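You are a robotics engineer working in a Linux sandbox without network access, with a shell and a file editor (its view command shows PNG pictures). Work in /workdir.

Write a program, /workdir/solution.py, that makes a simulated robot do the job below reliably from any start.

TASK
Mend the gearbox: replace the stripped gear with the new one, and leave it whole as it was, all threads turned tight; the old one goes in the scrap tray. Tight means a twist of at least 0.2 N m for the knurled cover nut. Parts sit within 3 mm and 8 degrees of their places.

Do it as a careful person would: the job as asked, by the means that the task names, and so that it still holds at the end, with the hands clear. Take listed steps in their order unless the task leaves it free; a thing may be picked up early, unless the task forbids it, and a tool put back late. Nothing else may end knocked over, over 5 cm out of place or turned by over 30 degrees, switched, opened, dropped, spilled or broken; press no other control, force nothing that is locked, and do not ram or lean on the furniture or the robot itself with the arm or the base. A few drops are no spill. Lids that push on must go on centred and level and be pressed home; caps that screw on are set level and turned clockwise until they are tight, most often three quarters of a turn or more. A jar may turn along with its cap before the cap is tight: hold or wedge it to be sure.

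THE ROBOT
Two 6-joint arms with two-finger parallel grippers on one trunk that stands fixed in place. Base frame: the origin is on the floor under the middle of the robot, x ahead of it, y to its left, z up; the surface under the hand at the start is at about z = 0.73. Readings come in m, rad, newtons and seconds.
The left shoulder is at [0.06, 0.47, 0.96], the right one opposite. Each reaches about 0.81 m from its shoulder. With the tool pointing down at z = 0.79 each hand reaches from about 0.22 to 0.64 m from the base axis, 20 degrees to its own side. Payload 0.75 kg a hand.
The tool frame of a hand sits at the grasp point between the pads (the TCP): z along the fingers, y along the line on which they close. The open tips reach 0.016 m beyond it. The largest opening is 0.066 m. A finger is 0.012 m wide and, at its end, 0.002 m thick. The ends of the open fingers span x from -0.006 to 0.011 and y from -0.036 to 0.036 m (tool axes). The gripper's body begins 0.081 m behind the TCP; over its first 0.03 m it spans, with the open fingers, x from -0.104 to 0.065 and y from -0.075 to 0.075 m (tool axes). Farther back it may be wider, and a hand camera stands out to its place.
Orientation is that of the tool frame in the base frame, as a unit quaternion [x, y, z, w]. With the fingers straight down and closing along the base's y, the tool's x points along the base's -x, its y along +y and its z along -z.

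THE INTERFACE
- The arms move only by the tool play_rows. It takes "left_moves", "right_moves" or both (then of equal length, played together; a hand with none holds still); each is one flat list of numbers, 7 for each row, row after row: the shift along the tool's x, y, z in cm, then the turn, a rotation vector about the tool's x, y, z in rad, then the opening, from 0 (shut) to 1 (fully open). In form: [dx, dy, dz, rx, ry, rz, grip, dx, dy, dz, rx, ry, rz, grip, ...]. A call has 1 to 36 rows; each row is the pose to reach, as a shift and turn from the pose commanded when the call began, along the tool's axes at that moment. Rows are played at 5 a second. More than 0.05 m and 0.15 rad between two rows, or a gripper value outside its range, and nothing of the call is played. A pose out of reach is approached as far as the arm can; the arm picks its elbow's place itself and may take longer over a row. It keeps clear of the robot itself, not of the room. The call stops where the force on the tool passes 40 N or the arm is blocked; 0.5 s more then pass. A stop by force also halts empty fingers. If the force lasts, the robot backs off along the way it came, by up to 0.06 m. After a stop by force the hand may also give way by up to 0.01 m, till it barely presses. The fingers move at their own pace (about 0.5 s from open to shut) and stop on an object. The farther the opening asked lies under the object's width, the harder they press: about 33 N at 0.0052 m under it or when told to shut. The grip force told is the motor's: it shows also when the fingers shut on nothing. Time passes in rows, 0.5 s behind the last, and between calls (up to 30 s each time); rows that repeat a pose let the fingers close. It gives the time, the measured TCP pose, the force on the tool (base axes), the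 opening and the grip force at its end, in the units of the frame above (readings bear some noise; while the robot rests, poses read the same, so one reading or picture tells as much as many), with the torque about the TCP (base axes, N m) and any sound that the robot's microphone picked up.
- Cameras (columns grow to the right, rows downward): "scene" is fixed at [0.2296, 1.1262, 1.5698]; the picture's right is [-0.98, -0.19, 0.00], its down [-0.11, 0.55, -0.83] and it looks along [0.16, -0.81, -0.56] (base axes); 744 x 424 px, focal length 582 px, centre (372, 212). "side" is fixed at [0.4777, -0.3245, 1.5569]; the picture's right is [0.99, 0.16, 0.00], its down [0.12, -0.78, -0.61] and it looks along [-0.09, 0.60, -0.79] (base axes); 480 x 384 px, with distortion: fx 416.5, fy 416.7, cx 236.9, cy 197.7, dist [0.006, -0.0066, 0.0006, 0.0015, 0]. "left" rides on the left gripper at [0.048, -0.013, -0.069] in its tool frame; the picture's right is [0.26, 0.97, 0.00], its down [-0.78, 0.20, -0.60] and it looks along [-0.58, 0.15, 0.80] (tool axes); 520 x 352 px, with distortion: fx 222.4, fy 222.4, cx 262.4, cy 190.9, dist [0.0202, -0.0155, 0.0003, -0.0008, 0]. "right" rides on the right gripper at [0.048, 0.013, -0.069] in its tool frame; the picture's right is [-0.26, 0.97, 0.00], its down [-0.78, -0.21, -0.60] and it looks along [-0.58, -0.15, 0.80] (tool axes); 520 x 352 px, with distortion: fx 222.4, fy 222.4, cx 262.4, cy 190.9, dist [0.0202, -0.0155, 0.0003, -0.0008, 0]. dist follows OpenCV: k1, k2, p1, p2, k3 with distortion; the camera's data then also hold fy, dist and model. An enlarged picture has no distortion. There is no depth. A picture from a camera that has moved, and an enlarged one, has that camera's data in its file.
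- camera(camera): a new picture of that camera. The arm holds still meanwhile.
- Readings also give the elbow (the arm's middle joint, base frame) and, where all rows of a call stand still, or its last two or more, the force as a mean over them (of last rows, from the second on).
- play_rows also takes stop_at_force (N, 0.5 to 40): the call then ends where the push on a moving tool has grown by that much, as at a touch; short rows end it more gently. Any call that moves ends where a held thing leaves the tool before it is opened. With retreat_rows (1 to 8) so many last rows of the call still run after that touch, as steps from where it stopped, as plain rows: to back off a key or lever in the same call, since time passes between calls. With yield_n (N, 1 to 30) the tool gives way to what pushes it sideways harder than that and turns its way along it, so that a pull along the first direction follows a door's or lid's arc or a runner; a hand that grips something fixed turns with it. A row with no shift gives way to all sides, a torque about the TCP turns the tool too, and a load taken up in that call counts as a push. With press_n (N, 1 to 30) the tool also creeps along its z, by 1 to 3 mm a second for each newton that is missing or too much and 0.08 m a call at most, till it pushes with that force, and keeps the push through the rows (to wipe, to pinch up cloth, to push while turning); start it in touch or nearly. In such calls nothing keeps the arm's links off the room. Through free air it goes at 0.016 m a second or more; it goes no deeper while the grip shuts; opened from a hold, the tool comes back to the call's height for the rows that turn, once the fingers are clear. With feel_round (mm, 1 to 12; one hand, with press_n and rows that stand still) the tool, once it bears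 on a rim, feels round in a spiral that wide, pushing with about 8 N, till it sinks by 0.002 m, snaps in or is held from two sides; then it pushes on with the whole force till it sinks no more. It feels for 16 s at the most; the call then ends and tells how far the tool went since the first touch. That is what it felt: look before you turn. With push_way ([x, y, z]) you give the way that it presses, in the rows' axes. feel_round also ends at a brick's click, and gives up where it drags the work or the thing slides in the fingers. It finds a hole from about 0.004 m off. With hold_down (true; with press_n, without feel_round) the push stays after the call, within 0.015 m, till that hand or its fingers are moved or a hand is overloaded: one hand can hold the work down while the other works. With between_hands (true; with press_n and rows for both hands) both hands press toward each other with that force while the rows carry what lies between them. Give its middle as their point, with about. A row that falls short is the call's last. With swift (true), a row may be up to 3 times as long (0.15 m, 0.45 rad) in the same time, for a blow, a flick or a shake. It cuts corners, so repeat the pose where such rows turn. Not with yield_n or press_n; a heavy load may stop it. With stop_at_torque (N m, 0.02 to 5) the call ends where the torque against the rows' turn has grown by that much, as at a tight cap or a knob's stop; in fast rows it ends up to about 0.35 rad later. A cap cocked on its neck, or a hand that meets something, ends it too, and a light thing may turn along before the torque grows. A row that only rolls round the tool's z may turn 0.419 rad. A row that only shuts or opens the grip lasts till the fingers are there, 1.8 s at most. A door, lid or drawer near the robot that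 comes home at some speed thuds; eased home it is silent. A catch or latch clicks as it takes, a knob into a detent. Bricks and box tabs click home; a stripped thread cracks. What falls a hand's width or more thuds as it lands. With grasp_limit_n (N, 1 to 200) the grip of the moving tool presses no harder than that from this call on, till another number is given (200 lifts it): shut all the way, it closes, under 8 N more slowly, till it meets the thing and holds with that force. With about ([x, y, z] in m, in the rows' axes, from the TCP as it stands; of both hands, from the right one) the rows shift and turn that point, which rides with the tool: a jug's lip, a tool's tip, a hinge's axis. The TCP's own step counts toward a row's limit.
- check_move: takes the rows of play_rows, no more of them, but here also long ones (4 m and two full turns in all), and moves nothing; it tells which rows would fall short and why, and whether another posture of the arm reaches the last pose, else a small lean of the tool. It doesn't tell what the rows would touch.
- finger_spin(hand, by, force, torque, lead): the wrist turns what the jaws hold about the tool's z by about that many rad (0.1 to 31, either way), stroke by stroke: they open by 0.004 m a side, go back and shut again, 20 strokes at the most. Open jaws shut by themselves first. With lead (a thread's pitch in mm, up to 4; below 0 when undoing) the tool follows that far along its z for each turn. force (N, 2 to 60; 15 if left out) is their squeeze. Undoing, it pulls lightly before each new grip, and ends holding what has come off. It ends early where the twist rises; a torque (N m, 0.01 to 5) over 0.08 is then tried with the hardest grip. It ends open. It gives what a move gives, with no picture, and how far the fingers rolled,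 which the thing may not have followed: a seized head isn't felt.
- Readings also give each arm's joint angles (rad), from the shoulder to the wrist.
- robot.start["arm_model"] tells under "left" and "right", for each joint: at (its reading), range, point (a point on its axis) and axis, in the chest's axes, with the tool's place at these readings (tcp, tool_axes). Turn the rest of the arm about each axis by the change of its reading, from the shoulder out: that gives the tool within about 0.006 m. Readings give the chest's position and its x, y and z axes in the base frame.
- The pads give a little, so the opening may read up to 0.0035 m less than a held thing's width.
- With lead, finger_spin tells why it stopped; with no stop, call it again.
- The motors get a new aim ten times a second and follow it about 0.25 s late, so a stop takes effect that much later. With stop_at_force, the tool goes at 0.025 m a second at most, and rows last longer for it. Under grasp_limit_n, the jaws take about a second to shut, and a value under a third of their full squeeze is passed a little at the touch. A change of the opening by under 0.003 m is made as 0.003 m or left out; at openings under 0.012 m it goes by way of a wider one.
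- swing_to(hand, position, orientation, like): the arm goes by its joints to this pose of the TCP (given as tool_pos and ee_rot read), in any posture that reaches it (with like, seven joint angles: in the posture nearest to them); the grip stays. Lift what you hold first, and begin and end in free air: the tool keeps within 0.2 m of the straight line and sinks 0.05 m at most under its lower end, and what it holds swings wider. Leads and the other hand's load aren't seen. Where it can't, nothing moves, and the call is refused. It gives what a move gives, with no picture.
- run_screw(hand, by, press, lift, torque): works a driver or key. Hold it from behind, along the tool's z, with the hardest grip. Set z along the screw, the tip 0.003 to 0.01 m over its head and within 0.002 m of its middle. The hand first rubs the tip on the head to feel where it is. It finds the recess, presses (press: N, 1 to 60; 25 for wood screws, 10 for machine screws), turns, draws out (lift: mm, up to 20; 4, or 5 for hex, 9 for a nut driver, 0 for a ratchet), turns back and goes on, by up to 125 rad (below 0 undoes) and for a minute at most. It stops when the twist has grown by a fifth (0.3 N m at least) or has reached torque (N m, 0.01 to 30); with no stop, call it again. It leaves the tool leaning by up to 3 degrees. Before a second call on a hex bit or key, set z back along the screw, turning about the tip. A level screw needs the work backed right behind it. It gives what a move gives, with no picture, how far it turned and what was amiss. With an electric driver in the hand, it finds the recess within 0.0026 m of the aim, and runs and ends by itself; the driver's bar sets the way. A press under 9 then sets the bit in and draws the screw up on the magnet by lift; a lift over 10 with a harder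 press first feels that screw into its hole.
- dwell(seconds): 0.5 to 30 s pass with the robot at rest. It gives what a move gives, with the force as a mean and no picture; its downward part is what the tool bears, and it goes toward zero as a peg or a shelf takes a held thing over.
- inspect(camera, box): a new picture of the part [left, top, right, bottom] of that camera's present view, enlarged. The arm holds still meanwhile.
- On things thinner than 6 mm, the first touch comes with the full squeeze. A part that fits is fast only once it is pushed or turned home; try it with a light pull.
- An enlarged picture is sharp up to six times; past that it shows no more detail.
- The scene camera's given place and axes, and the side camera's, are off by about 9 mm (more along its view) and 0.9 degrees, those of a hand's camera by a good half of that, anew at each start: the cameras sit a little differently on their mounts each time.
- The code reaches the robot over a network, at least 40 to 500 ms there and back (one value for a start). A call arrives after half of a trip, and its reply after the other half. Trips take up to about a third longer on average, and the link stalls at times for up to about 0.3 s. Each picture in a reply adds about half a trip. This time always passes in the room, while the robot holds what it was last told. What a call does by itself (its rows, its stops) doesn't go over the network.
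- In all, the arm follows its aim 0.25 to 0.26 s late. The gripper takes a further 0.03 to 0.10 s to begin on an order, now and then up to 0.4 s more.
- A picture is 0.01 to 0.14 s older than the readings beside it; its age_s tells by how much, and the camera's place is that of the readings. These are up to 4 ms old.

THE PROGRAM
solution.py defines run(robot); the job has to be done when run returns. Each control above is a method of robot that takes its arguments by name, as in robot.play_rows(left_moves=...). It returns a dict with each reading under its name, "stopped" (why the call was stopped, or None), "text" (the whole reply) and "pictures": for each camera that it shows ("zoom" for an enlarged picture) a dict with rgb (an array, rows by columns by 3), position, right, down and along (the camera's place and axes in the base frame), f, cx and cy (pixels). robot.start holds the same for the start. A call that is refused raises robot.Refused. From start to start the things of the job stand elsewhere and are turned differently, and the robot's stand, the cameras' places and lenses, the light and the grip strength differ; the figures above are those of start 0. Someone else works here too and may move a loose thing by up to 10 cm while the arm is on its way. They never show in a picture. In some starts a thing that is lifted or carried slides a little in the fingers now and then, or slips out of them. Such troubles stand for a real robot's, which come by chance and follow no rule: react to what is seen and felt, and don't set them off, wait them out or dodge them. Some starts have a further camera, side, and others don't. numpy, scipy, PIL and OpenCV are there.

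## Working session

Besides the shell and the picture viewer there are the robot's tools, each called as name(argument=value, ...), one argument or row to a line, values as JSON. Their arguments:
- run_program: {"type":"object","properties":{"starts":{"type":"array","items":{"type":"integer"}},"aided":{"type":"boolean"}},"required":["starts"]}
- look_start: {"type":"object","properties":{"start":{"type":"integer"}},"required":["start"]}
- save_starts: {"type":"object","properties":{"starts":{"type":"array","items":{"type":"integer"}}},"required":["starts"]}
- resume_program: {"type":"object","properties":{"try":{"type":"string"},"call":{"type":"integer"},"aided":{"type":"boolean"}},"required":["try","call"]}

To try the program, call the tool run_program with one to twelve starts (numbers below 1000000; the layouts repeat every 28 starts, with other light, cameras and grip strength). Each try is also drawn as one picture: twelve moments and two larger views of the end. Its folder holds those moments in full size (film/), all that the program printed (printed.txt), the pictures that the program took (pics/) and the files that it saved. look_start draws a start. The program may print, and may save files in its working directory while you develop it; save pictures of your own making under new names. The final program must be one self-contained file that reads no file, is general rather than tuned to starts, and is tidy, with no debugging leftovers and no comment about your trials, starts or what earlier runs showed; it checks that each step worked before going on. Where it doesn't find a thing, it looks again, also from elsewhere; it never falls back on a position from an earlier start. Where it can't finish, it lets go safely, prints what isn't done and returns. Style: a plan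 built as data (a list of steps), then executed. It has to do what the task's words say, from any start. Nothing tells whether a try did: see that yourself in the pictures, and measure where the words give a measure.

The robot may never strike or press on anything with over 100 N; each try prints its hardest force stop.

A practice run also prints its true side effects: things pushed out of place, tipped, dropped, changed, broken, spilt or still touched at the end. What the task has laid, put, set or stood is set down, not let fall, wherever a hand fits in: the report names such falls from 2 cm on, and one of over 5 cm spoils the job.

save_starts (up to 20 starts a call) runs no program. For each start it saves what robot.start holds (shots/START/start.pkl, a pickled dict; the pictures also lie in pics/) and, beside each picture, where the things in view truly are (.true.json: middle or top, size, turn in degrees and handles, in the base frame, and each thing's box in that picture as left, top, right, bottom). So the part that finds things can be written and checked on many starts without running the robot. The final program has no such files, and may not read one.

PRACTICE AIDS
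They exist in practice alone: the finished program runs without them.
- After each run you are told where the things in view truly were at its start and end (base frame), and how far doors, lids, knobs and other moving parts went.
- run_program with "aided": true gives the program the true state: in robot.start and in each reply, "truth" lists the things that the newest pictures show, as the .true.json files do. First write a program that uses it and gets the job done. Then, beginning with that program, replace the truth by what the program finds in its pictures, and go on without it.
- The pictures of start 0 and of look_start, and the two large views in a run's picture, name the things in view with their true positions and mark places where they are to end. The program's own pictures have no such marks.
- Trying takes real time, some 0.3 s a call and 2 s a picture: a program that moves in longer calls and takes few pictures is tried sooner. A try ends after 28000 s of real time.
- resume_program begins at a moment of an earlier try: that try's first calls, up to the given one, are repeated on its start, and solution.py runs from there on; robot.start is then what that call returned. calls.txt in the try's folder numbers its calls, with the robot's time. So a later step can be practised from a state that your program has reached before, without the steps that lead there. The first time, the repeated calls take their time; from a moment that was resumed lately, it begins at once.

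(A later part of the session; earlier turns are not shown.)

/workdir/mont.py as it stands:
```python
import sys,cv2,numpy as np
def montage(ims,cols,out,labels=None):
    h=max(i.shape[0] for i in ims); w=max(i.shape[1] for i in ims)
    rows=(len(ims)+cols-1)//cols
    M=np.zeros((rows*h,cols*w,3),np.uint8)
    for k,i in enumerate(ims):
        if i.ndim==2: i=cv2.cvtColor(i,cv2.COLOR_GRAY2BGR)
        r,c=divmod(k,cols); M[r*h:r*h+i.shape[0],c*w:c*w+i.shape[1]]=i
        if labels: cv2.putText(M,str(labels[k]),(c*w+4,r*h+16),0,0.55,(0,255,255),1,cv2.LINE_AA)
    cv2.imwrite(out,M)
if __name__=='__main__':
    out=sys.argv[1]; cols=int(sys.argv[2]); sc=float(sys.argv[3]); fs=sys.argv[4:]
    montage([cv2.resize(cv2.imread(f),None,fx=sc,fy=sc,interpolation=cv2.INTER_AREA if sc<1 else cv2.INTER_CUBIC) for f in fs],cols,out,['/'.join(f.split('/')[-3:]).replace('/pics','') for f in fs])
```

run_program(
  starts=[1],
  aided=true,
)

```text
start 1: the program ran to its end; ended at 2 s after 8 calls; force stops 0; side effects: none; picture: runs/003_start1/film.png
truly, at the start (base frame, m): gearbox housing middle [0.324, 0.142, 0.783], turned -122.0 degrees; gear cover middle [0.324, 0.142, 0.81], turned -122.0 degrees; motor pinion middle [0.344, 0.173, 0.792], turned -122.0 degrees; new gear middle [0.434, 0.201, 0.755], turned 179.0 degrees; output gear middle [0.305, 0.112, 0.792], turned -122.0 degrees; knurled cover nut middle [0.324, 0.142, 0.821], turned -122.0 degrees; stripped gear middle [0.324, 0.142, 0.792], turned -122.0 degrees; scrap top [0.35, -0.052, 0.746], turned -86.0 degrees; scrap tray middle [0.35, -0.052, 0.753], turned -86.0 degrees; grey project board middle [0.397, 0.152, 0.736], turned -92.0 degrees; gearbox leaflet middle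 [0.71, 0.025, 0.863], turned -89.0 degrees; servo horn pack middle [0.42, 0.57, 0.738], turned -12.0 degrees
truly, at the end (base frame, m): gearbox housing middle [0.324, 0.142, 0.783], turned -122.0 degrees; gear cover middle [0.324, 0.142, 0.81], turned -122.0 degrees; motor pinion middle [0.344, 0.173, 0.792], turned -122.0 degrees; new gear middle [0.434, 0.201, 0.755], turned 179.0 degrees; output gear middle [0.305, 0.112, 0.792], turned -122.0 degrees; knurled cover nut middle [0.324, 0.142, 0.821], turned -122.0 degrees; stripped gear middle [0.324, 0.142, 0.792], turned -122.0 degrees; scrap top [0.35, -0.052, 0.746], turned -86.0 degrees; scrap tray middle [0.35, -0.052, 0.753], turned -86.0 degrees; grey project board middle [0.397, 0.152, 0.736], turned -92.0 degrees; gearbox leaflet middle [0.71, 0.025, 0.863], turned -89.0 degrees; servo horn pack middle [0.42, 0.57, 0.738], turned -12.0 degrees
79, 0.805]}, {'name': 'new gear', 'centre': [0.434, 0.201, 0.755], 'size': [0.051, 0.051, 0.026], 'yaw': 179.0, 'tilt': 0, 'foot_top_z': [0.742, 0.768]}, {'name': 'output gear', 'centre': [0.305, 0.112, 0.792], 'size': [0.051, 0.051, 0.026], 'yaw': -122.0, 'tilt': 0, 'foot_top_z': [0.779, 0.805]}, {'name': 'knurled cover nut', 'centre': [0.324, 0.142, 0.821], 'size': [0.026, 0.026, 0.015], 'yaw': -122.0, 'tilt': 0, 'foot_top_z': [0.814, 0.829]}, {'name': 'stripped gear', 'centre': [0.324, 0.142, 0.792], 'size': [0.051, 0.051, 0.026], 'yaw': -122.0, 'tilt': 0, 'foot_top_z': [0.779, 0.805]}, {'name': 'scrap', 'top': [0.35, -0.052, 0.746], 'size': [0.079, 0.104], 'yaw': -86.0}, {'name': 'scrap tray', 'centre': [0.35, -0.052, 0.753], 'size': [0.085, 0.11, 0.022], 'yaw': -86.0, 'tilt': 0, 'foot_top_z': [0.742, 0.764]}, {'name': 'grey project board', 'centre': [0.397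, 0.152, 0.736], 'size': [0.64, 0.32, 0.012], 'yaw': -92.0, 'tilt': 0, 'foot_top_z': [0.73, 0.742]}, {'name': 'gearbox leaflet', 'centre': [0.71, 0.025, 0.863], 'size': [0.42, 0.193, 0.265], 'yaw': -89.0, 'tilt': 0, 'foot_top_z': [0.73, 0.995]}, {'name': 'servo horn pack', 'centre': [0.42, 0.57, 0.738], 'size': [0.05, 0.036, 0.017], 'yaw': -12.0, 'tilt': 0, 'foot_top_z': [0.73, 0.747]}]
['Refused', 'start']
3.85 times; it has an f, cx and cy of its own
{'position': array([ 0.0219, -0.3562,  1.5472]), 'right': array([ 0.7919, -0.6106,  0.    ]), 'down': array([-0.4608, -0.5977, -0.656 ]), 'along': array([ 0.4006,  0.5195, -0.7547]), 'f': 2245.1, 'cx': 526.2, 'cy': 61.7, 'age_s': 0.084, 'rgb': (424, 744, 3)}
7.07 times; it has an f, cx and cy of its own
{'position': array([ 0.0219, -0.3562,  1.5472]), 'right': array([ 0.7919, -0.6106,  0.    ]), 'down': array([-0.4608, -0.5977, -0.656 ]), 'along': array([ 0.4006,  0.5195, -0.7547]), 'f': 4116.1, 'cx': 428.5, 'cy': 226.1, 'age_s': 0.091, 'rgb': (424, 744, 3)}
3.49 times; it has an f, cx and cy of its own
{'position': array([ 0.8553, -0.0421,  1.5466]), 'right': array([0.2767, 0.961 , 0.    ]), 'down': array([ 0.7664, -0.2206, -0.6033]), 'along': array([-0.5798,  0.1669, -0.7975]), 'f': 1348.0, 'cx': 197.8, 'cy': 176.9, 'age_s': 0.08, 'rgb': (384, 480, 3)}
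6.41 times; it has an f, cx and cy of its own
{'position': array([ 0.8553, -0.0421,  1.5466]), 'right': array([0.2767, 0.961 , 0.    ]), 'down': array([ 0.7664, -0.2206, -0.6033]), 'along': array([-0.5798,  0.1669, -0.7975]), 'f': 2473.3, 'cx': -74.3, 'cy': -78.9, 'age_s': 0.097, 'rgb': (384, 480, 3)}
```

```bash
cd /workdir; ls -R runs/003_start1 | head -50; cat runs/003_start1/calls.txt; python3 mont.py v/a.png 2 1 runs/003_start1/pics/*zoom*.png
```

```text
runs/003_start1:
calls.txt
film
film.png
pics
printed.txt
solution.py

runs/003_start1/film:
00_0s.png
01_0s.png
02_0s.png
03_0s.png
04_0s.png
05_0s.png
06_2s.png
07_2s.png
08_2s.png
09_2s.png
10_2s.png
11_2s.png

runs/003_start1/pics:
000_left.json
000_left.png
000_right.json
000_right.png
000_scene.json
000_scene.png
000_side.json
000_side.png
001_zoom.json
001_zoom.png
002_zoom.json
002_zoom.png
003_zoom.json
003_zoom.png
004_zoom.json
004_zoom.png
005_zoom.json
005_zoom.png
006_zoom.json
006_zoom.png
007_zoom.json
007_zoom.png
008_zoom.json
008_zoom.png
1 0.1 s inspect
2 0.3 s inspect
3 0.6 s inspect
4 0.8 s inspect
5 1.1 s inspect
6 1.3 s inspect
7 1.6 s inspect
8 1.8 s inspect
```

View /workdir/v/a.png

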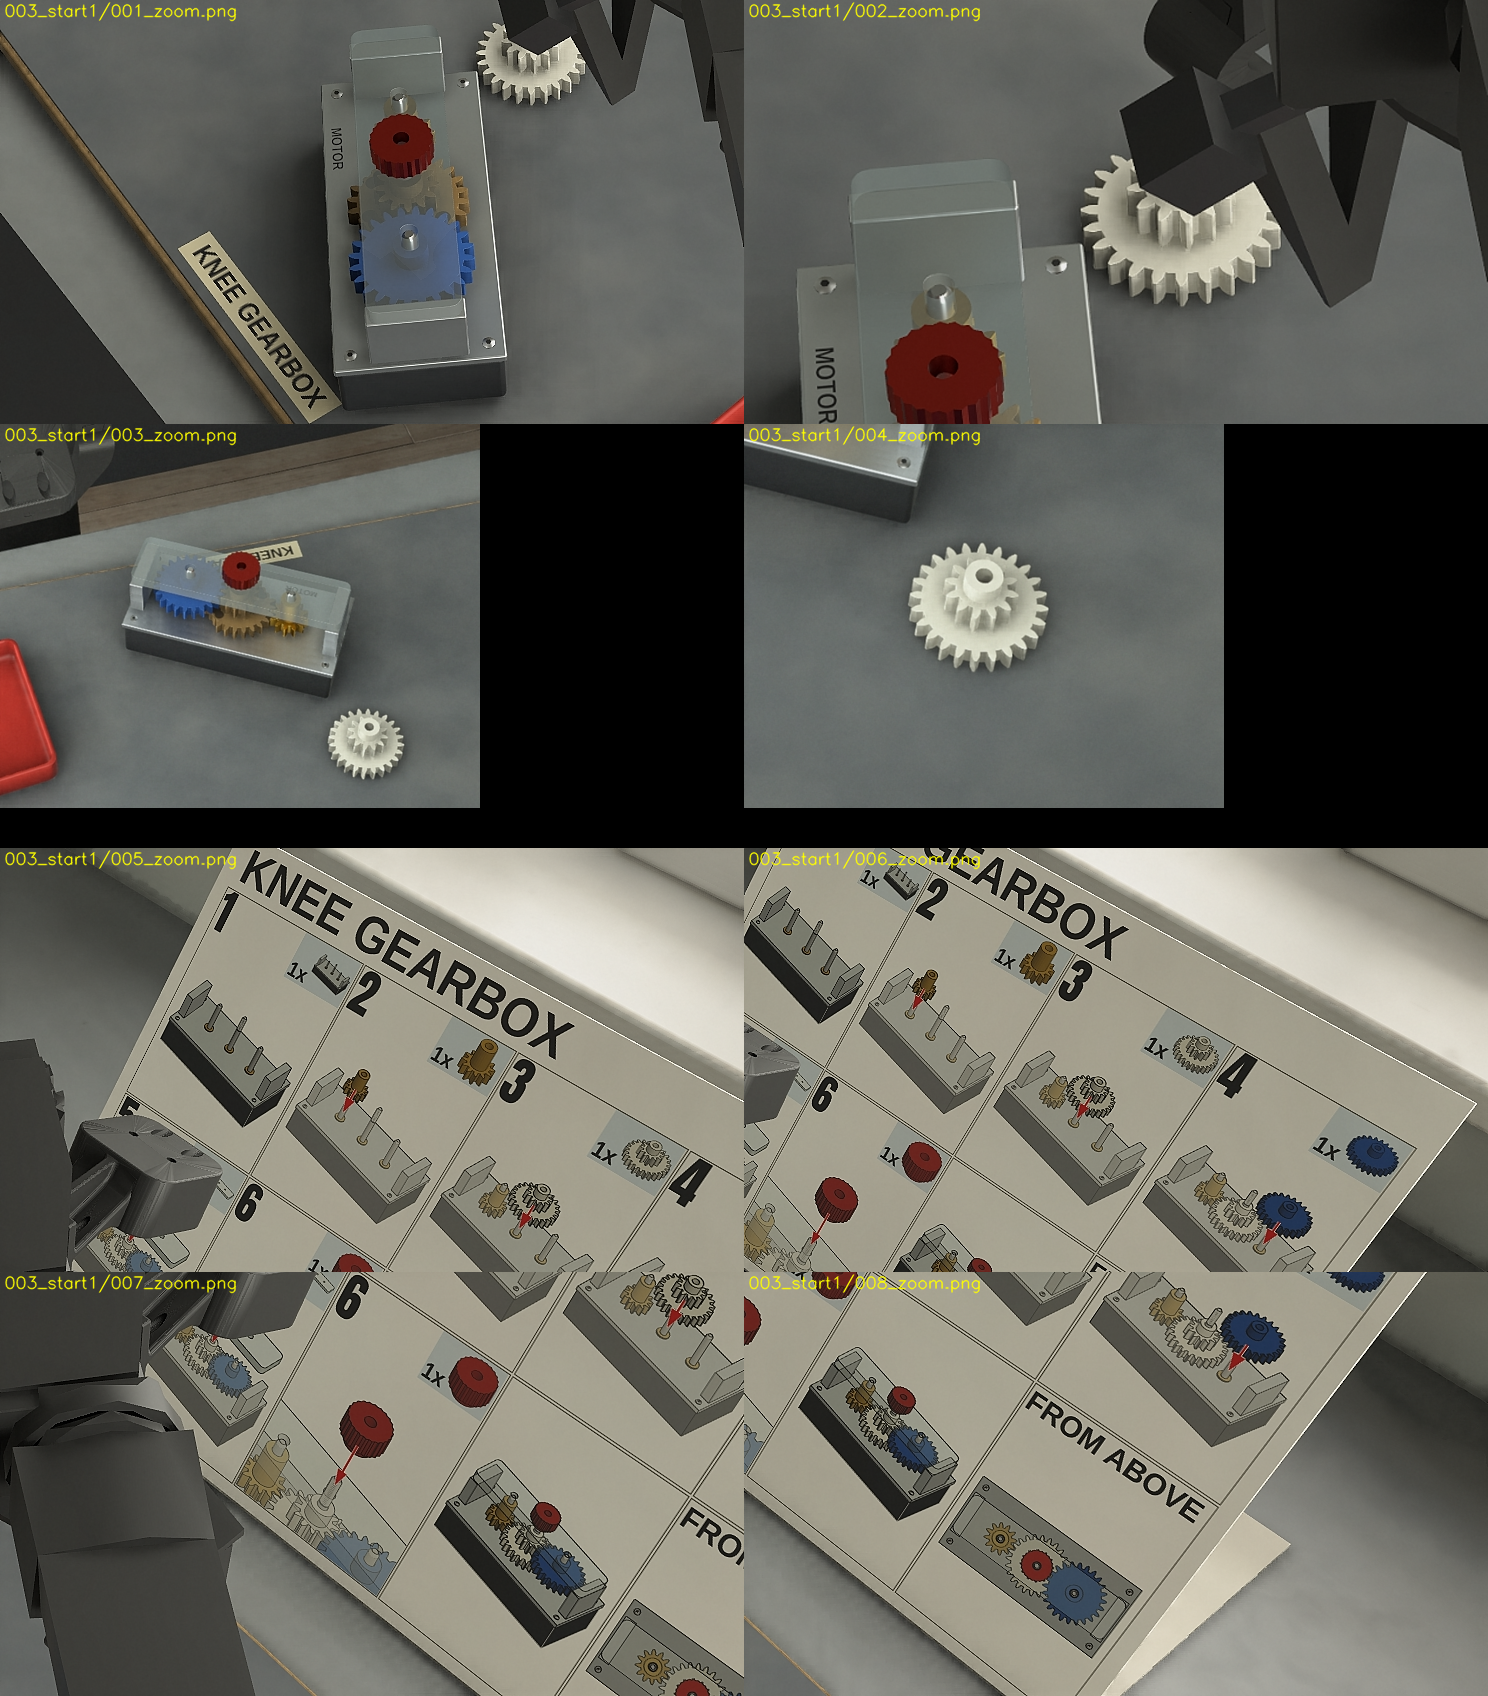

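```bash
cd /workdir; cat > solution.py <<'E'
import numpy as np, cv2, pickle, time
from scipy.spatial.transform import Rotation as Rot
def down(yaw):
    return Rot.from_euler('z',yaw).as_matrix()@np.diag([-1.,1,-1])
class Arm:
    def __init__(s,robot,side):
        s.r=robot; s.side=side
        s.p=np.array(robot.start[side+'_tool_pos']); s.R=Rot.from_quat(robot.start[side+'_ee_rot']).as_matrix(); s.g=1
    def go(s,p,R,step=0.03,hold=2,**kw):
        d=s.R.T@(np.array(p)-s.p); w=Rot.from_matrix(s.R.T@R).as_rotvec()
        n=int(max(1,np.ceil(np.linalg.norm(d)/step),np.ceil(np.linalg.norm(w)/0.13)))
        rows=[]
        for k in list(range(1,n+1))+[n]*hold: rows+=list(d*100*k/n)+list(w*k/n)+[s.g]
        t=time.time()
        o=s.r.play_rows(**{s.side+'_moves':[float(x) for x in rows]},**kw)
        s.p=np.array(p); s.R=R
        Rm=Rot.from_quat(o[s.side+'_ee_rot']).as_matrix()
        print('go',np.round(p,4),'err mm',np.round((o[s.side+'_tool_pos']-s.p)*1000,1),'rot',np.round(Rot.from_matrix(Rm@R.T).as_rotvec()*57.3,2),'F',o[s.side+'_force'],o['stopped'],list(o.get('pictures',{})),round(time.time()-t,1),o['t'])
        return o
def run(robot):
    s=robot.start
    T={t['name']:t for t in s['truth']}
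    L=Arm(robot,'left')
    H=np.array(T['gearbox housing']['centre']); yaw=np.radians(T['gearbox housing']['yaw']+90)
    log=[]
    o=L.go([H[0],H[1],0.93],down(yaw)); print(o['text']); print(o.keys())
    o=robot.camera(camera='left'); print(o['text']); print(o.keys()); log.append(o)
    o=L.go([H[0],H[1],0.87],down(yaw))
    o=robot.camera(camera='left'); log.append(o)
    o=robot.inspect(camera='left',box=[130,30,390,206]); print(o['text']); log.append(o)
    for k in range(6):
        o=L.go(L.p+[0.001,0,0],down(yaw))
    for k in range(6):
        o=L.go(L.p-[0.001,0,0],down(yaw))
    for k in range(6):
        o=L.go(L.p+[0,0.001,0],down(yaw))
    for k in range(6):
        o=L.go(L.p-[0,0.001,0],down(yaw))
    for k in range(6):
        o=L.go(L.p+[0,0,0.001],down(yaw))
    for k in range(6):
        o=L.go(L.p-[0,0,0.001],down(yaw))
    o=robot.dwell(seconds=2); print(o['text'])
    o=robot.check_move(left_moves=[-30,-30,0,0,0,0,1]); print(o)
    pickle.dump(log,open('log.pkl','wb'))
E
```

```text
(no output)
```

run_program(
  starts=[0],
  aided=true,
)

```text
start 0: the program ran to its end; ended at 67 s after 43 calls; force stops 0; side effects: none; picture: runs/004_start0/film.png
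truly, at the start (base frame, m): gearbox housing middle [0.387, 0.246, 0.783], turned -117.0 degrees; gear cover middle [0.387, 0.246, 0.81], turned -117.0 degrees; motor pinion middle [0.403, 0.278, 0.792], turned -117.0 degrees; new gear middle [0.4, 0.11, 0.755], turned -79.0 degrees; output gear middle [0.371, 0.214, 0.792], turned -117.0 degrees; knurled cover nut middle [0.387, 0.246, 0.821], turned -117.0 degrees; stripped gear middle [0.387, 0.246, 0.792], turned -117.0 degrees; scrap top [0.433, -0.005, 0.746], turned 132.0 degrees; scrap tray middle [0.433, -0.005, 0.753], turned 132.0 degrees; grey project board middle [0.439, 0.17, 0.736], turned -93.0 degrees; servo horn pack middle [0.47, 0.62, 0.738], turned -12.0 degrees
truly, at the end (base frame, m): gearbox housing middle [0.387, 0.246, 0.783], turned -117.0 degrees; gear cover middle [0.387, 0.246, 0.81], turned -117.0 degrees; motor pinion middle [0.403, 0.278, 0.792], turned -117.0 degrees; new gear middle [0.4, 0.11, 0.755], turned -79.0 degrees; output gear middle [0.371, 0.214, 0.792], turned -117.0 degrees; knurled cover nut middle [0.387, 0.246, 0.821], turned -117.0 degrees; stripped gear middle [0.387, 0.246, 0.792], turned -117.0 degrees; scrap top [0.433, -0.005, 0.746], turned 132.0 degrees; grey project board middle [0.439, 0.17, 0.736], turned -93.0 degrees; scrap tray middle [0.433, -0.005, 0.753], turned 132.0 degrees; gearbox leaflet middle [0.749, 0.215, 0.863], turned -95.0 degrees; servo horn pack middle [0.47, 0.62, 0.738], turned -12.0 degrees
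_tool_pos: [0.2851, 0.0454, 0.9659]
right_ee_rot: [-0.002, 1.0, -0.01, -0.002]
right_force: [-0.2, -1.3, -0.3]
right_mean force: [-0.12, -0.62, 0.05]
right_ft_torque: [0.03, 0.02, -0.01]
right_grip_width: 0.0659
right_grip_force: 0.0
right_joint angles: [1.161, 0.923, 0.0, 0.405, -0.002, 1.833, 1.155]
right_elbow: [0.17, -0.2179, 1.0928]
chest position: [0.0001, -0.0, 0.96]
chest axes: [[1.0, 0.0, 0.0], [0.0, 1.0, 0.0], [0.0, 0.0, 1.0]]
{'stopped': None, 'text': 'left hand would fall short: row 1 (row 1: the arm would meet the other arm; short by 0.239 m and 0.0 rad; no clear posture reaches the last pose from here)', 'left hand would fall short': 'row 1 (row 1: the arm would meet the other arm; short by 0.239 m and 0.0 rad; no clear posture reaches the last pose from here)', 'truth': [{'name': 'gearbox housing', 'centre': [0.387, 0.246, 0.783], 'size': [0.152, 0.07, 0.082], 'yaw': -117.0, 'tilt': 0, 'foot_top_z': [0.742, 0.824]}, {'name': 'gear cover', 'centre': [0.387, 0.246, 0.81], 'size': [0.148, 0.038, 0.008], 'yaw': -117.0, 'tilt': 0, 'foot_top_z': [0.806, 0.814]}, {'name': 'motor pinion', 'centre': [0.403, 0.278, 0.792], 'size': [0.027, 0.027, 0.026], 'yaw': -117.0, 'tilt': 0, 'foot_top_z': [0.779, 0.805]}, {'name': 'new gear', 'centre': [0.4, 0.11, 0.755], 'size': [0.051, 0.051, 0.026], 'yaw': -79.0, 'tilt': 0, 'foot_top_z': [0.742, 0.768]}, {'name': 'output gear', 'centre': [0.371, 0.214, 0.792], 'size': [0.051, 0.051, 0.026], 'yaw': -117.0, 'tilt': 0, 'foot_top_z': [0.779, 0.805]}, {'name': 'knurled cover nut', 'centre': [0.387, 0.246, 0.821], 'size': [0.026, 0.026, 0.015], 'yaw': -117.0, 'tilt': 0, 'foot_top_z': [0.814, 0.829]}, {'name': 'stripped gear', 'centre': [0.387, 0.246, 0.792], 'size': [0.051, 0.051, 0.026], 'yaw': -117.0, 'tilt': 0, 'foot_top_z': [0.779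, 0.805]}, {'name': 'scrap', 'top': [0.433, -0.005, 0.746], 'size': [0.079, 0.104], 'yaw': 132.0}, {'name': 'grey project board', 'centre': [0.439, 0.17, 0.736], 'size': [0.64, 0.32, 0.012], 'yaw': -93.0, 'tilt': 0, 'foot_top_z': [0.73, 0.742]}, {'name': 'scrap tray', 'centre': [0.433, -0.005, 0.753], 'size': [0.085, 0.11, 0.022], 'yaw': 132.0, 'tilt': 0, 'foot_top_z': [0.742, 0.764]}, {'name': 'gearbox leaflet', 'centre': [0.749, 0.215, 0.863], 'size': [0.42, 0.193, 0.265], 'yaw': -95.0, 'tilt': 0, 'foot_top_z': [0.73, 0.995]}, {'name': 'servo horn pack', 'centre': [0.47, 0.62, 0.738], 'size': [0.05, 0.036, 0.017], 'yaw': -12.0, 'tilt': 0, 'foot_top_z': [0.73, 0.747]}], 'pictures': {}}
```

```bash
cd /workdir; cut -c1-260 runs/004_start0/printed.txt | grep -v '^right_\|^chest' | head -120; ls runs/004_start0/pics | head -30
```

```text
go [0.387 0.246 0.93 ] err mm [-2.2  2.4 -1.6] rot [0.3  0.28 0.4 ] F [-7.4, 4.9, -0.1] None [] 2.0 3.0
t: 3.0
left_tool_pos: [0.3848, 0.2484, 0.9284]
left_ee_rot: [0.23, 0.973, 0.002, -0.003]
left_force: [-7.4, 4.9, -0.1]
left_mean force: [-6.13, 4.95, -0.06]
left_ft_torque: [0.18, 0.19, 0.01]
left_grip_width: 0.0659
left_grip_force: 0.1
left_joint angles: [0.6, 0.199, 0.0, 1.763, -0.003, 1.189, 0.136]
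left_elbow: [0.1571, 0.4039, 1.2421]
left joints allow a turn about the tool's z of: [3.142, -2.793]
dict_keys(['stopped', 'text', 't', 'left_tool_pos', 'left_ee_rot', 'left_force', 'left_mean force', 'left_ft_torque', 'left_grip_width', 'left_grip_force', 'left_joint angles', 'left_elbow', 'right_tool_pos', 'right_ee_rot', 'right_force', 'right_mean force', 
taken
dict_keys(['stopped', 'text', 'taken', 'truth', 'pictures'])
go [0.387 0.246 0.87 ] err mm [ 1.5 -0.2  3.9] rot [-0.08 -0.33  0.29] F [0.4, -1.3, 4.1] None [] 1.0 5.6
2.01 times; it has an f, cx and cy of its own
go [0.388 0.246 0.87 ] err mm [-0.1  0.   2.7] rot [ 0.2  -0.16  0.29] F [-1.7, 1.5, 2.6] None [] 0.7 8.5
go [0.389 0.246 0.87 ] err mm [-1.2  0.2  1.8] rot [ 0.22 -0.05  0.18] F [-3.5, 2.0, 1.7] None [] 0.7 10.1
go [0.39  0.246 0.87 ] err mm [-1.5  1.1  0.7] rot [0.25 0.06 0.07] F [-6.9, 4.5, 0.7] None [] 0.6 11.7
go [0.391 0.246 0.87 ] err mm [-1.8  1.5  1. ] rot [0.25 0.06 0.07] F [-5.9, 3.9, 0.9] None [] 0.9 13.2
go [0.392 0.246 0.87 ] err mm [-2.7  1.7 -0.4] rot [0.28 0.17 0.07] F [-6.3, 3.9, 1.1] None [] 0.7 14.8
go [0.393 0.246 0.87 ] err mm [-1.3  1.8 -0.4] rot [ 0.22 -0.05  0.07] F [-7.8, 4.2, 0.1] None [] 0.7 16.4
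go [0.392 0.246 0.87 ] err mm [-0.1  1.7 -0.4] rot [ 0.22 -0.05  0.07] F [-4.2, 3.0, 2.1] None [] 0.6 18.0
go [0.391 0.246 0.87 ] err mm [ 1.   1.6 -0.4] rot [ 0.22 -0.05  0.07] F [-1.7, 1.4, 1.1] None [] 0.9 19.5
go [0.39  0.246 0.87 ] err mm [ 1.9  1.6 -0.5] rot [ 0.22 -0.05  0.07] F [0.9, -0.4, 1.9] None [] 0.7 21.1
go [0.389 0.246 0.87 ] err mm [ 2.3  0.9 -0.7] rot [ 0.22 -0.05  0.07] F [3.9, -2.4, 2.8] None [] 0.6 22.7
go [0.388 0.246 0.87 ] err mm [ 1.9  1.9 -2.3] rot [0.41 0.25 0.07] F [5.6, -3.4, 0.8] None [] 0.6 24.2
go [0.387 0.246 0.87 ] err mm [ 1.7  1.7 -3. ] rot [0.44 0.37 0.07] F [4.9, -3.9, 1.0] None [] 1.0 25.8
go [0.387 0.247 0.87 ] err mm [ 1.5  0.8 -3. ] rot [0.44 0.37 0.07] F [5.4, -4.3, -0.7] None [] 0.9 27.4
go [0.387 0.248 0.87 ] err mm [ 0.6  0.2 -3.7] rot [0.55 0.34 0.07] F [6.7, -4.8, -0.7] None [] 1.0 29.0
go [0.387 0.249 0.87 ] err mm [ 0.4 -0.5 -3.8] rot [0.58 0.45 0.07] F [6.2, -5.5, -1.5] None [] 0.8 30.6
go [0.387 0.25  0.87 ] err mm [ 0.   0.5 -4.7] rot [0.61 0.56 0.07] F [8.3, -5.1, -0.9] None [] 1.1 32.1
go [0.387 0.251 0.87 ] err mm [ 0.3  0.3 -4.7] rot [0.61 0.56 0.07] F [6.3, -4.7, -1.8] None [] 0.8 33.7
go [0.387 0.252 0.87 ] err mm [ 0.  -0.2 -5. ] rot [0.63 0.67 0.07] F [8.2, -4.8, -2.4] None [] 0.9 35.3
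go [0.387 0.251 0.87 ] err mm [-0.3  1.  -5.1] rot [0.63 0.67 0.07] F [7.7, -5.5, -2.8] None [] 0.8 36.9
go [0.387 0.25  0.87 ] err mm [-0.4  2.  -5. ] rot [0.61 0.56 0.07] F [4.6, -3.6, -1.8] None [] 1.0 38.4
go [0.387 0.249 0.87 ] err mm [-0.4  3.  -4.9] rot [0.61 0.56 0.07] F [4.4, -3.3, -2.2] None [] 0.7 40.0
go [0.387 0.248 0.87 ] err mm [-0.7  3.1 -4.7] rot [0.61 0.56 0.07] F [2.4, -1.1, -2.5] None [] 0.8 41.5
go [0.387 0.247 0.87 ] err mm [-0.6  4.  -4.5] rot [0.61 0.56 0.07] F [-1.3, 1.0, -3.0] None [] 0.7 43.1
go [0.387 0.246 0.87 ] err mm [-0.4  4.3 -3.9] rot [0.58 0.45 0.07] F [-2.4, 2.5, -2.8] None [] 1.1 44.7
go [0.387 0.246 0.871] err mm [-0.4  4.2 -4.6] rot [0.58 0.45 0.07] F [-1.4, 2.2, -3.8] None [] 0.7 46.3
go [0.387 0.246 0.872] err mm [-0.8  4.3 -5.2] rot [0.61 0.56 0.07] F [-2.7, 1.9, -3.8] None [] 0.7 47.9
go [0.387 0.246 0.873] err mm [-1.2  3.3 -5.7] rot [0.61 0.56 0.07] F [-2.5, 2.4, -4.9] None [] 0.8 49.4
go [0.387 0.246 0.874] err mm [-1.6  3.4 -6.3] rot [0.77 0.76 0.07] F [-1.2, 1.0, -4.2] None [] 0.9 51.0
go [0.387 0.246 0.875] err mm [-1.3  3.4 -6.8] rot [0.63 0.67 0.07] F [0.4, 0.1, -4.3] None [] 0.6 52.5
go [0.387 0.246 0.876] err mm [-1.3  3.4 -7.5] rot [0.77 0.76 0.07] F [0.5, 0.7, -5.0] None [] 0.6 54.1
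go [0.387 0.246 0.875] err mm [-1.   3.3 -6.3] rot [0.63 0.67 0.07] F [1.4, -0.3, -2.8] None [] 1.0 55.7
go [0.387 0.246 0.874] err mm [-0.9  3.2 -5.1] rot [0.63 0.67 0.07] F [-2.2, 0.9, -2.7] None [] 1.2 57.2
go [0.387 0.246 0.873] err mm [-0.7  3.  -3.8] rot [0.61 0.56 0.07] F [0.3, -0.6, -1.5] None [] 0.8 58.9
go [0.387 0.246 0.872] err mm [-0.6  2.7 -2.7] rot [0.61 0.56 0.07] F [-1.7, 1.7, -0.8] None [] 1.0 60.4
go [0.387 0.246 0.871] err mm [ 0.3  1.9 -1.4] rot [0.41 0.25 0.07] F [0.0, -0.3, 0.8] None [] 1.0 62.0
go [0.387 0.246 0.87 ] err mm [ 0.7  1.6 -0.4] rot [0.28 0.17 0.07] F [-1.9, 1.4, 2.7] None [] 1.3 63.5
t: 66.5
left_tool_pos: [0.3878, 0.2474, 0.8695]
left_ee_rot: [0.233, 0.973, 0.002, -0.002]
left_force: [-1.4, 2.0, 0.6]
left_mean force: [-1.76, 1.38, 1.6]
left_ft_torque: [0.17, 0.17, -0.03]
left_grip_width: 0.0659
left_grip_force: 0.1
left_joint angles: [0.597, 0.295, 0.0, 1.841, -0.003, 1.011, 0.129]
left_elbow: [0.179, 0.3891, 1.23]
{'stopped': None, 'text': 'left hand would fall short: row 1 (row 1: the arm would meet the other arm; short by 0.239 m and 0.0 rad; no clear posture reaches the last pose from here)', 'left hand would fall short': 'row 1 (row 1: the arm would meet the other a
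000_left.json
000_left.png
000_right.json
000_right.png
000_scene.json
000_scene.png
000_side.json
000_side.png
002_left.json
002_left.png
005_left.json
005_left.png
006_zoom.json
006_zoom.png
```

```bash
cd /workdir; python3 mont.py v/a.png 2 1.7 runs/004_start0/pics/00[256]*.png; sed -n 1,14p runs/004_start0/printed.txt | cut -c1-1200 | tail -2; cat runs/004_start0/pics/006_zoom.json; ls runs/004_start0
```

```text
right_ee_rot: [-0.001, 1.0, -0.009, -0.004]
right_force: [-3.7, -9.0, -2.9]
{"position": [0.3395, 0.255, 0.9435], "right": [0.2059, 0.9786, 0.0024], "down": [0.782, -0.1661, 0.6007], "along": [0.5882, -0.1217, -0.7995], "f": 447.1, "cx": 264.2, "cy": 322.3, "age_s": 0.051}calls.txt
film
film.png
log.pkl
pics
printed.txt
solution.py
```

View /workdir/v/a.png

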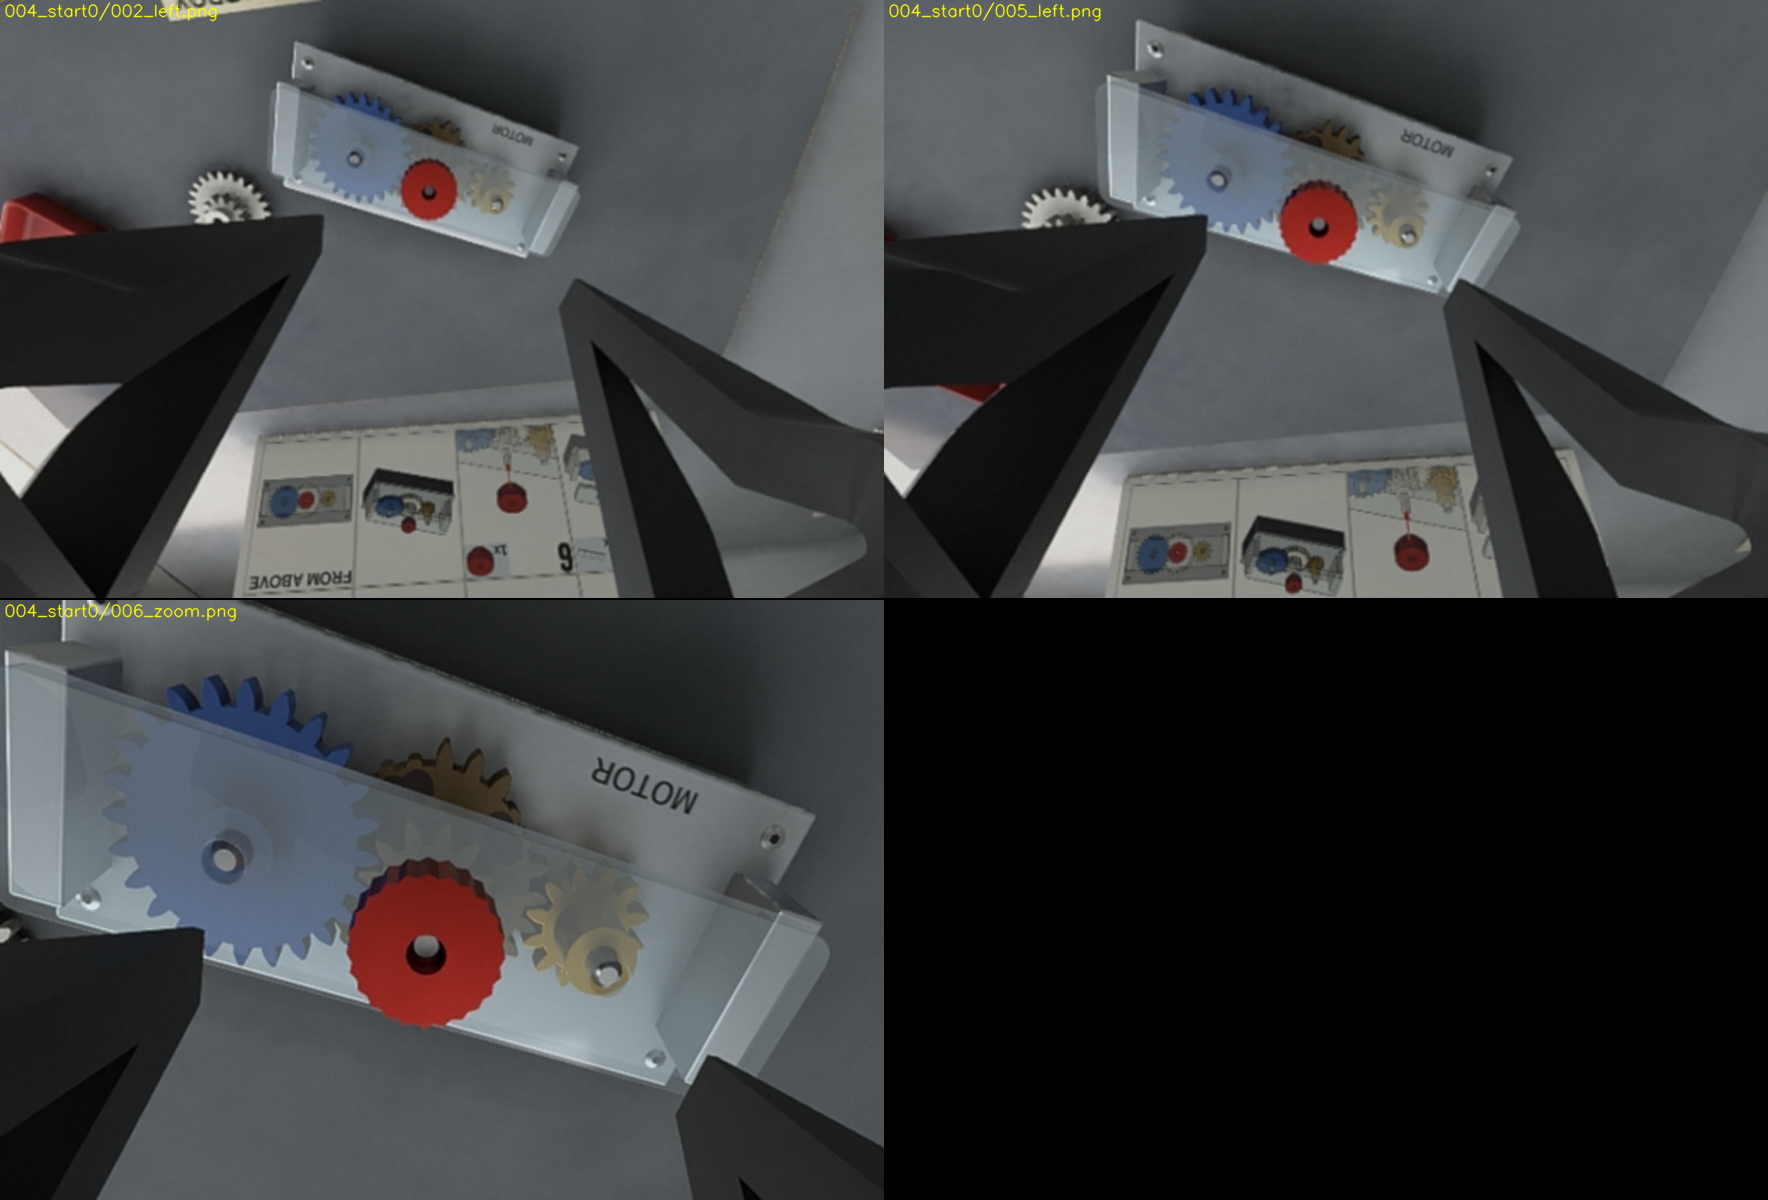

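```bash
cd /workdir; mkdir -p dev; cat > dev/base.py <<'E'
import numpy as np, cv2, pickle, time
from scipy.spatial.transform import Rotation as Rot
np.set_printoptions(precision=4,suppress=True,linewidth=200)
def rv(w): return Rot.from_rotvec(w).as_matrix()
def lg(R): return Rot.from_matrix(R).as_rotvec()
def down(yaw,pitch=0):
    return rv([0,0,yaw])@rv([0,-pitch,0])@np.diag([-1.,1,-1])
J6=[0,1,3,4,5,6]
class Kin:
    def __init__(s,start,side):
        m=start['arm_model'][side]; c=np.array(start['chest position'])
        s.q0=np.array(m['at'])[J6]; s.pt=np.array(m['point'])[J6]+c; s.ax=np.array(m['axis'])[J6]
        s.ax/=np.linalg.norm(s.ax,axis=1)[:,None]
        s.p0=np.array(m['tcp'])+c; s.R0=Rot.from_matrix(np.array(m['tool_axes']).T).as_matrix()
    def fk(s,q):
        R=np.eye(3); t=np.zeros(3); A=[];P=[]
        for i in range(6):
            A.append(R@s.ax[i]); P.append(R@s.pt[i]+t)
            Ri=rv(s.ax[i]*(q[i]-s.q0[i])); t=t+R@(s.pt[i]-Ri@s.pt[i]); R=R@Ri
        p=R@s.p0+t
        J=np.array([np.r_[np.cross(a,p-x),a] for a,x in zip(A,P)]).T
        return p,R@s.R0,J
    def ik(s,p,R,q):
        q=np.array(q,float)
        for _ in range(40):
            pp,RR,J=s.fk(q); e=np.r_[p-pp,lg(R@RR.T)]
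            if np.abs(e).max()<1e-7: break
            d=np.linalg.solve(J.T@J+1e-6*np.eye(6),J.T@e); q+=d*min(1,0.3/np.abs(d).max())
        return q
LOG=[]
class Arm:
    def __init__(s,robot,side):
        s.r=robot; s.side=side; s.k=Kin(robot.start,side)
        s.p=np.array(robot.start[side+'_tool_pos']); s.R=Rot.from_quat(robot.start[side+'_ee_rot']).as_matrix(); s.g=1.
        s.o=robot.start
    @property
    def q(s): return np.array(s.o[s.side+'_joint angles'])[J6]
    def play(s,poses,**kw):
        rows=[]
        for p,R,g in poses: rows+=list(s.R.T@(p-s.p)*100)+list(lg(s.R.T@R))+[g]
        o=s.r.play_rows(**{s.side+'_moves':[float(x) for x in rows]},**kw)
        s.p,s.R,s.g=np.array(poses[-1][0]),poses[-1][1],poses[-1][2]; s.o=o
        LOG.append(('move',s.side,poses,{k:v for k,v in o.items() if k not in('pictures',)}))
        if o['stopped']: print('STOP',o['stopped'])
        return o
    def go(s,p,R,step=0.03,hold=2,g=None,**kw):
        p=np.array(p,float); d=p-s.p; w=lg(s.R.T@R); g=s.g if g is None else g
        n=int(max(1,np.ceil(np.linalg.norm(d)/step),np.ceil(np.linalg.norm(w)/0.13)))
        return s.play([(s.p+d*k/n,s.R@rv(w*k/n),g) for k in list(range(1,n+1))+[n]*hold],**kw)
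    def pic(s,tag,box=None):
        o=s.r.camera(camera=s.side) if box is None else s.r.inspect(camera=s.side,box=box)
        p=list(o['pictures'].values())[0]
        LOG.append(('pic',s.side,tag,p,{k:v for k,v in s.o.items() if k not in('pictures',)},o.get('truth')))
        return p
def proj(p,X):
    d=np.array(X)-p['position']; z=d@p['along']
    return p['cx']+p['f']*(d@p['right'])/z, p['cy']+p['f']*(d@p['down'])/z
def boxat(u,v,z):
    w,h=260/z,176/z
    u=min(max(u,w),520-w); v=min(max(v,h),352-h)
    return [int(round(u-w)),int(round(v-h)),int(round(u+w)),int(round(v+h))]
def save(robot):
    pickle.dump(dict(start={k:v for k,v in robot.start.items()},log=LOG),open('log.pkl','wb'))
E
cat > dev/e2.py <<'E'
def run(robot):
    s=robot.start
    T={t['name']:t for t in s['truth']}
    L=Arm(robot,'left'); Rr=Arm(robot,'right')
    Rr.go([0.3,-0.3,1.0],down(0))
    H=np.array(T['gearbox housing']['centre']); yaw=np.radians(T['gearbox housing']['yaw']+90)
    N=np.array(T['new gear']['centre'])
    # fingers
    L.go([0.45,0.35,0.95],down(0,0.3))
    for g in (1,0.75,0.5,0.25,0.0):
        L.go(L.p,L.R,g=g,hold=4); L.pic('finger'); L.pic('fingerz',boxat(262,190,2))
    L.pic('fingerz',boxat(262,170,6))
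    L.go(L.p,L.R,g=1)
    for dy,pt,z in ((0,0,0.89),(0.9,0,0.88),(1.57,0,0.89),(0.5,0.4,0.88),(-0.7,0.3,0.88),(-1.57,0,0.88),(0,0.75,0.875)):
        L.go([H[0],H[1],z],down(yaw+dy,pt))
        p=L.pic('H'); u,v=proj(p,H+[0,0,0.01]); L.pic('Hz',boxat(u,v,1.8))
    L.go([N[0],N[1],0.9],down(-0.6))
    for dy,pt,z in ((-0.6,0,0.83),(-0.6,0,0.79),(0,0.3,0.80),(-1.5,0.6,0.81)):
        L.go([N[0],N[1],z],down(dy,pt))
        p=L.pic('N'); u,v=proj(p,N); L.pic('Nz',boxat(u,v,3 if z>0.82 else 2.4))
    save(robot)
E
cat dev/base.py dev/e2.py > solution.py
```

```text
(no output)
```

run_program(
  starts=[0,4,22],
  aided=true,
)

```text
start 0: the program ran to its end; ended at 76 s after 53 calls; force stops 0; side effects: none; picture: runs/005_start0/film.png
truly, at the start (base frame, m): gearbox housing middle [0.387, 0.246, 0.783], turned -117.0 degrees; gear cover middle [0.387, 0.246, 0.81], turned -117.0 degrees; motor pinion middle [0.403, 0.278, 0.792], turned -117.0 degrees; new gear middle [0.4, 0.11, 0.755], turned -79.0 degrees; output gear middle [0.371, 0.214, 0.792], turned -117.0 degrees; knurled cover nut middle [0.387, 0.246, 0.821], turned -117.0 degrees; stripped gear middle [0.387, 0.246, 0.792], turned -117.0 degrees; scrap top [0.433, -0.005, 0.746], turned 132.0 degrees; scrap tray middle [0.433, -0.005, 0.753], turned 132.0 degrees; grey project board middle [0.439, 0.17, 0.736], turned -93.0 degrees; servo horn pack middle [0.47, 0.62, 0.738], turned -12.0 degrees
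truly, at the end (base frame, m): gearbox housing middle [0.384, 0.247, 0.783], turned -120.0 degrees; gear cover middle [0.384, 0.247, 0.81], turned -120.0 degrees; motor pinion middle [0.401, 0.278, 0.792], turned -120.0 degrees; new gear middle [0.4, 0.11, 0.755], turned -79.0 degrees; output gear middle [0.366, 0.216, 0.792], turned -120.0 degrees; knurled cover nut middle [0.384, 0.247, 0.821], turned -120.0 degrees; stripped gear middle [0.384, 0.247, 0.792], turned -120.0 degrees; scrap top [0.433, -0.005, 0.746], turned 132.0 degrees; grey project board middle [0.439, 0.17, 0.736], turned -93.0 degrees; scrap tray middle [0.433, -0.005, 0.753], turned 132.0 degrees; gearbox leaflet middle [0.749, 0.215, 0.863], turned -95.0 degrees
truly, parts that move: brown mailer right inner wall turns from 90 (shut) to 0 (open) degrees: 0 at the start, 0 to 0 on the way, 0 at the end

start 4: the program ran to its end; ended at 50 s after 53 calls; force stops 0; side effects: none; picture: runs/005_start4/film.png
truly, at the start (base frame, m): gearbox housing middle [0.372, 0.192, 0.783], turned -63.0 degrees; gear cover middle [0.372, 0.192, 0.81], turned -63.0 degrees; motor pinion middle [0.356, 0.224, 0.792], turned -63.0 degrees; new gear middle [0.417, 0.034, 0.755], turned 45.0 degrees; output gear middle [0.389, 0.16, 0.792], turned -63.0 degrees; knurled cover nut middle [0.372, 0.192, 0.821], turned -63.0 degrees; stripped gear middle [0.372, 0.192, 0.792], turned -63.0 degrees; scrap top [0.375, -0.112, 0.746], turned -91.0 degrees; grey project board middle [0.367, 0.138, 0.736], turned -91.0 degrees; scrap tray middle [0.375, -0.112, 0.753], turned -91.0 degrees; servo horn pack middle [0.42, 0.57, 0.738], turned -12.0 degrees; boxed gyro board middle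 [0.5, 0.635, 0.738], turned -96.0 degrees; brown mailer right inner wall middle [0.347, 0.666, 0.731], turned to 0.0 degrees (shut 90.0, open 0.0); brown mailer right wall top middle [0.347, 0.7, 0.731], turned to 0.0 degrees (shut 90.0, open 0.0); gearbox leaflet middle [0.689, -0.021, 0.863], turned -89.0 degrees; brown mailer right outer wall middle [0.347, 0.735, 0.731], turned to -0.0 degrees (shut 90.0, open 0.0)
truly, at the end (base frame, m): gearbox housing middle [0.372, 0.192, 0.783], turned -63.0 degrees; gear cover middle [0.372, 0.192, 0.81], turned -63.0 degrees; motor pinion middle [0.356, 0.224, 0.792], turned -63.0 degrees; new gear middle [0.417, 0.034, 0.755], turned 45.0 degrees; output gear middle [0.389, 0.16, 0.792], turned -63.0 degrees; knurled cover nut middle [0.372, 0.192, 0.821], turned -63.0 degrees; stripped gear middle [0.372, 0.192, 0.792], turned -63.0 degrees; scrap top [0.375, -0.112, 0.746], turned -91.0 degrees; grey project board middle [0.367, 0.138, 0.736], turned -91.0 degrees; scrap tray middle [0.375, -0.112, 0.753], turned -91.0 degrees; gearbox leaflet middle [0.689, -0.021, 0.863], turned -89.0 degrees
truly, parts that move: brown mailer right inner wall turns from 90 (shut) to 0 (open) degrees: 0 at the start, 0 to 0 on the way, 0 at the end; brown mailer right wall top turns from 90 (shut) to 0 (open) degrees: 0 at the start, 0 to 0 on the way, 0 at the end; brown mailer right outer wall turns from 90 (shut) to 0 (open) degrees: -0 at the start, -0 to -0 on the way, -0 at the end; brown mailer right back ear turns from 90 (shut) to 0 (open) degrees: 0 at the start, 0 to 0 on the way, 0 at the end

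start 22: the program ran to its end; ended at 51 s after 53 calls; force stops 0; side effects: none; picture: runs/005_start22/film.png
truly, at the start (base frame, m): gearbox housing middle [0.402, 0.206, 0.783], turned -89.0 degrees; gear cover middle [0.402, 0.206, 0.81], turned -89.0 degrees; motor pinion middle [0.401, 0.242, 0.792], turned -89.0 degrees; new gear middle [0.382, 0.05, 0.755], turned 79.0 degrees; output gear middle [0.403, 0.17, 0.792], turned -89.0 degrees; knurled cover nut middle [0.402, 0.206, 0.821], turned -89.0 degrees; stripped gear middle [0.402, 0.206, 0.792], turned -89.0 degrees; scrap top [0.33, -0.125, 0.746], turned -92.0 degrees; grey project board middle [0.327, 0.125, 0.736], turned -92.0 degrees; scrap tray middle [0.33, -0.125, 0.753], turned -92.0 degrees; servo horn pack middle [0.37, 0.62, 0.738], turned -12.0 degrees; gearbox leaflet middle [0.676, 0.183, 0.863], turned -81.0 degrees
truly, at the end (base frame, m): gearbox housing middle [0.402, 0.206, 0.783], turned -89.0 degrees; gear cover middle [0.402, 0.206, 0.81], turned -89.0 degrees; motor pinion middle [0.401, 0.242, 0.792], turned -89.0 degrees; new gear middle [0.382, 0.05, 0.755], turned 79.0 degrees; output gear middle [0.403, 0.17, 0.792], turned -89.0 degrees; knurled cover nut middle [0.402, 0.206, 0.821], turned -89.0 degrees; stripped gear middle [0.402, 0.206, 0.792], turned -89.0 degrees; scrap top [0.33, -0.125, 0.746], turned -92.0 degrees; grey project board middle [0.327, 0.125, 0.736], turned -92.0 degrees; scrap tray middle [0.33, -0.125, 0.753], turned -92.0 degrees; gearbox leaflet middle [0.676, 0.183, 0.863], turned -81.0 degrees; red plug middle [0.484, -0.56, 0.735], turned 90.0 degrees; yellow plug middle [0.476, -0.616, 0.735], turned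 90.0 degrees
```

```bash
cd /workdir; ls runs; ls -la --time-style=full-iso runs/*/log.pkl
```

```text
003_start1
004_start0
005_start0
005_start22
005_start4
-rw-r--r-- 1 agent agent  1655432 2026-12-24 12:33:09.865671314 +0000 runs/004_start0/log.pkl
-rw-r--r-- 1 agent agent 20938059 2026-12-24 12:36:45.786643613 +0000 runs/005_start0/log.pkl
-rw-r--r-- 1 agent agent 20947907 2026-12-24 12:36:28.350642976 +0000 runs/005_start22/log.pkl
-rw-r--r-- 1 agent agent 20941048 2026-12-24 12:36:25.714642879 +0000 runs/005_start4/log.pkl
```

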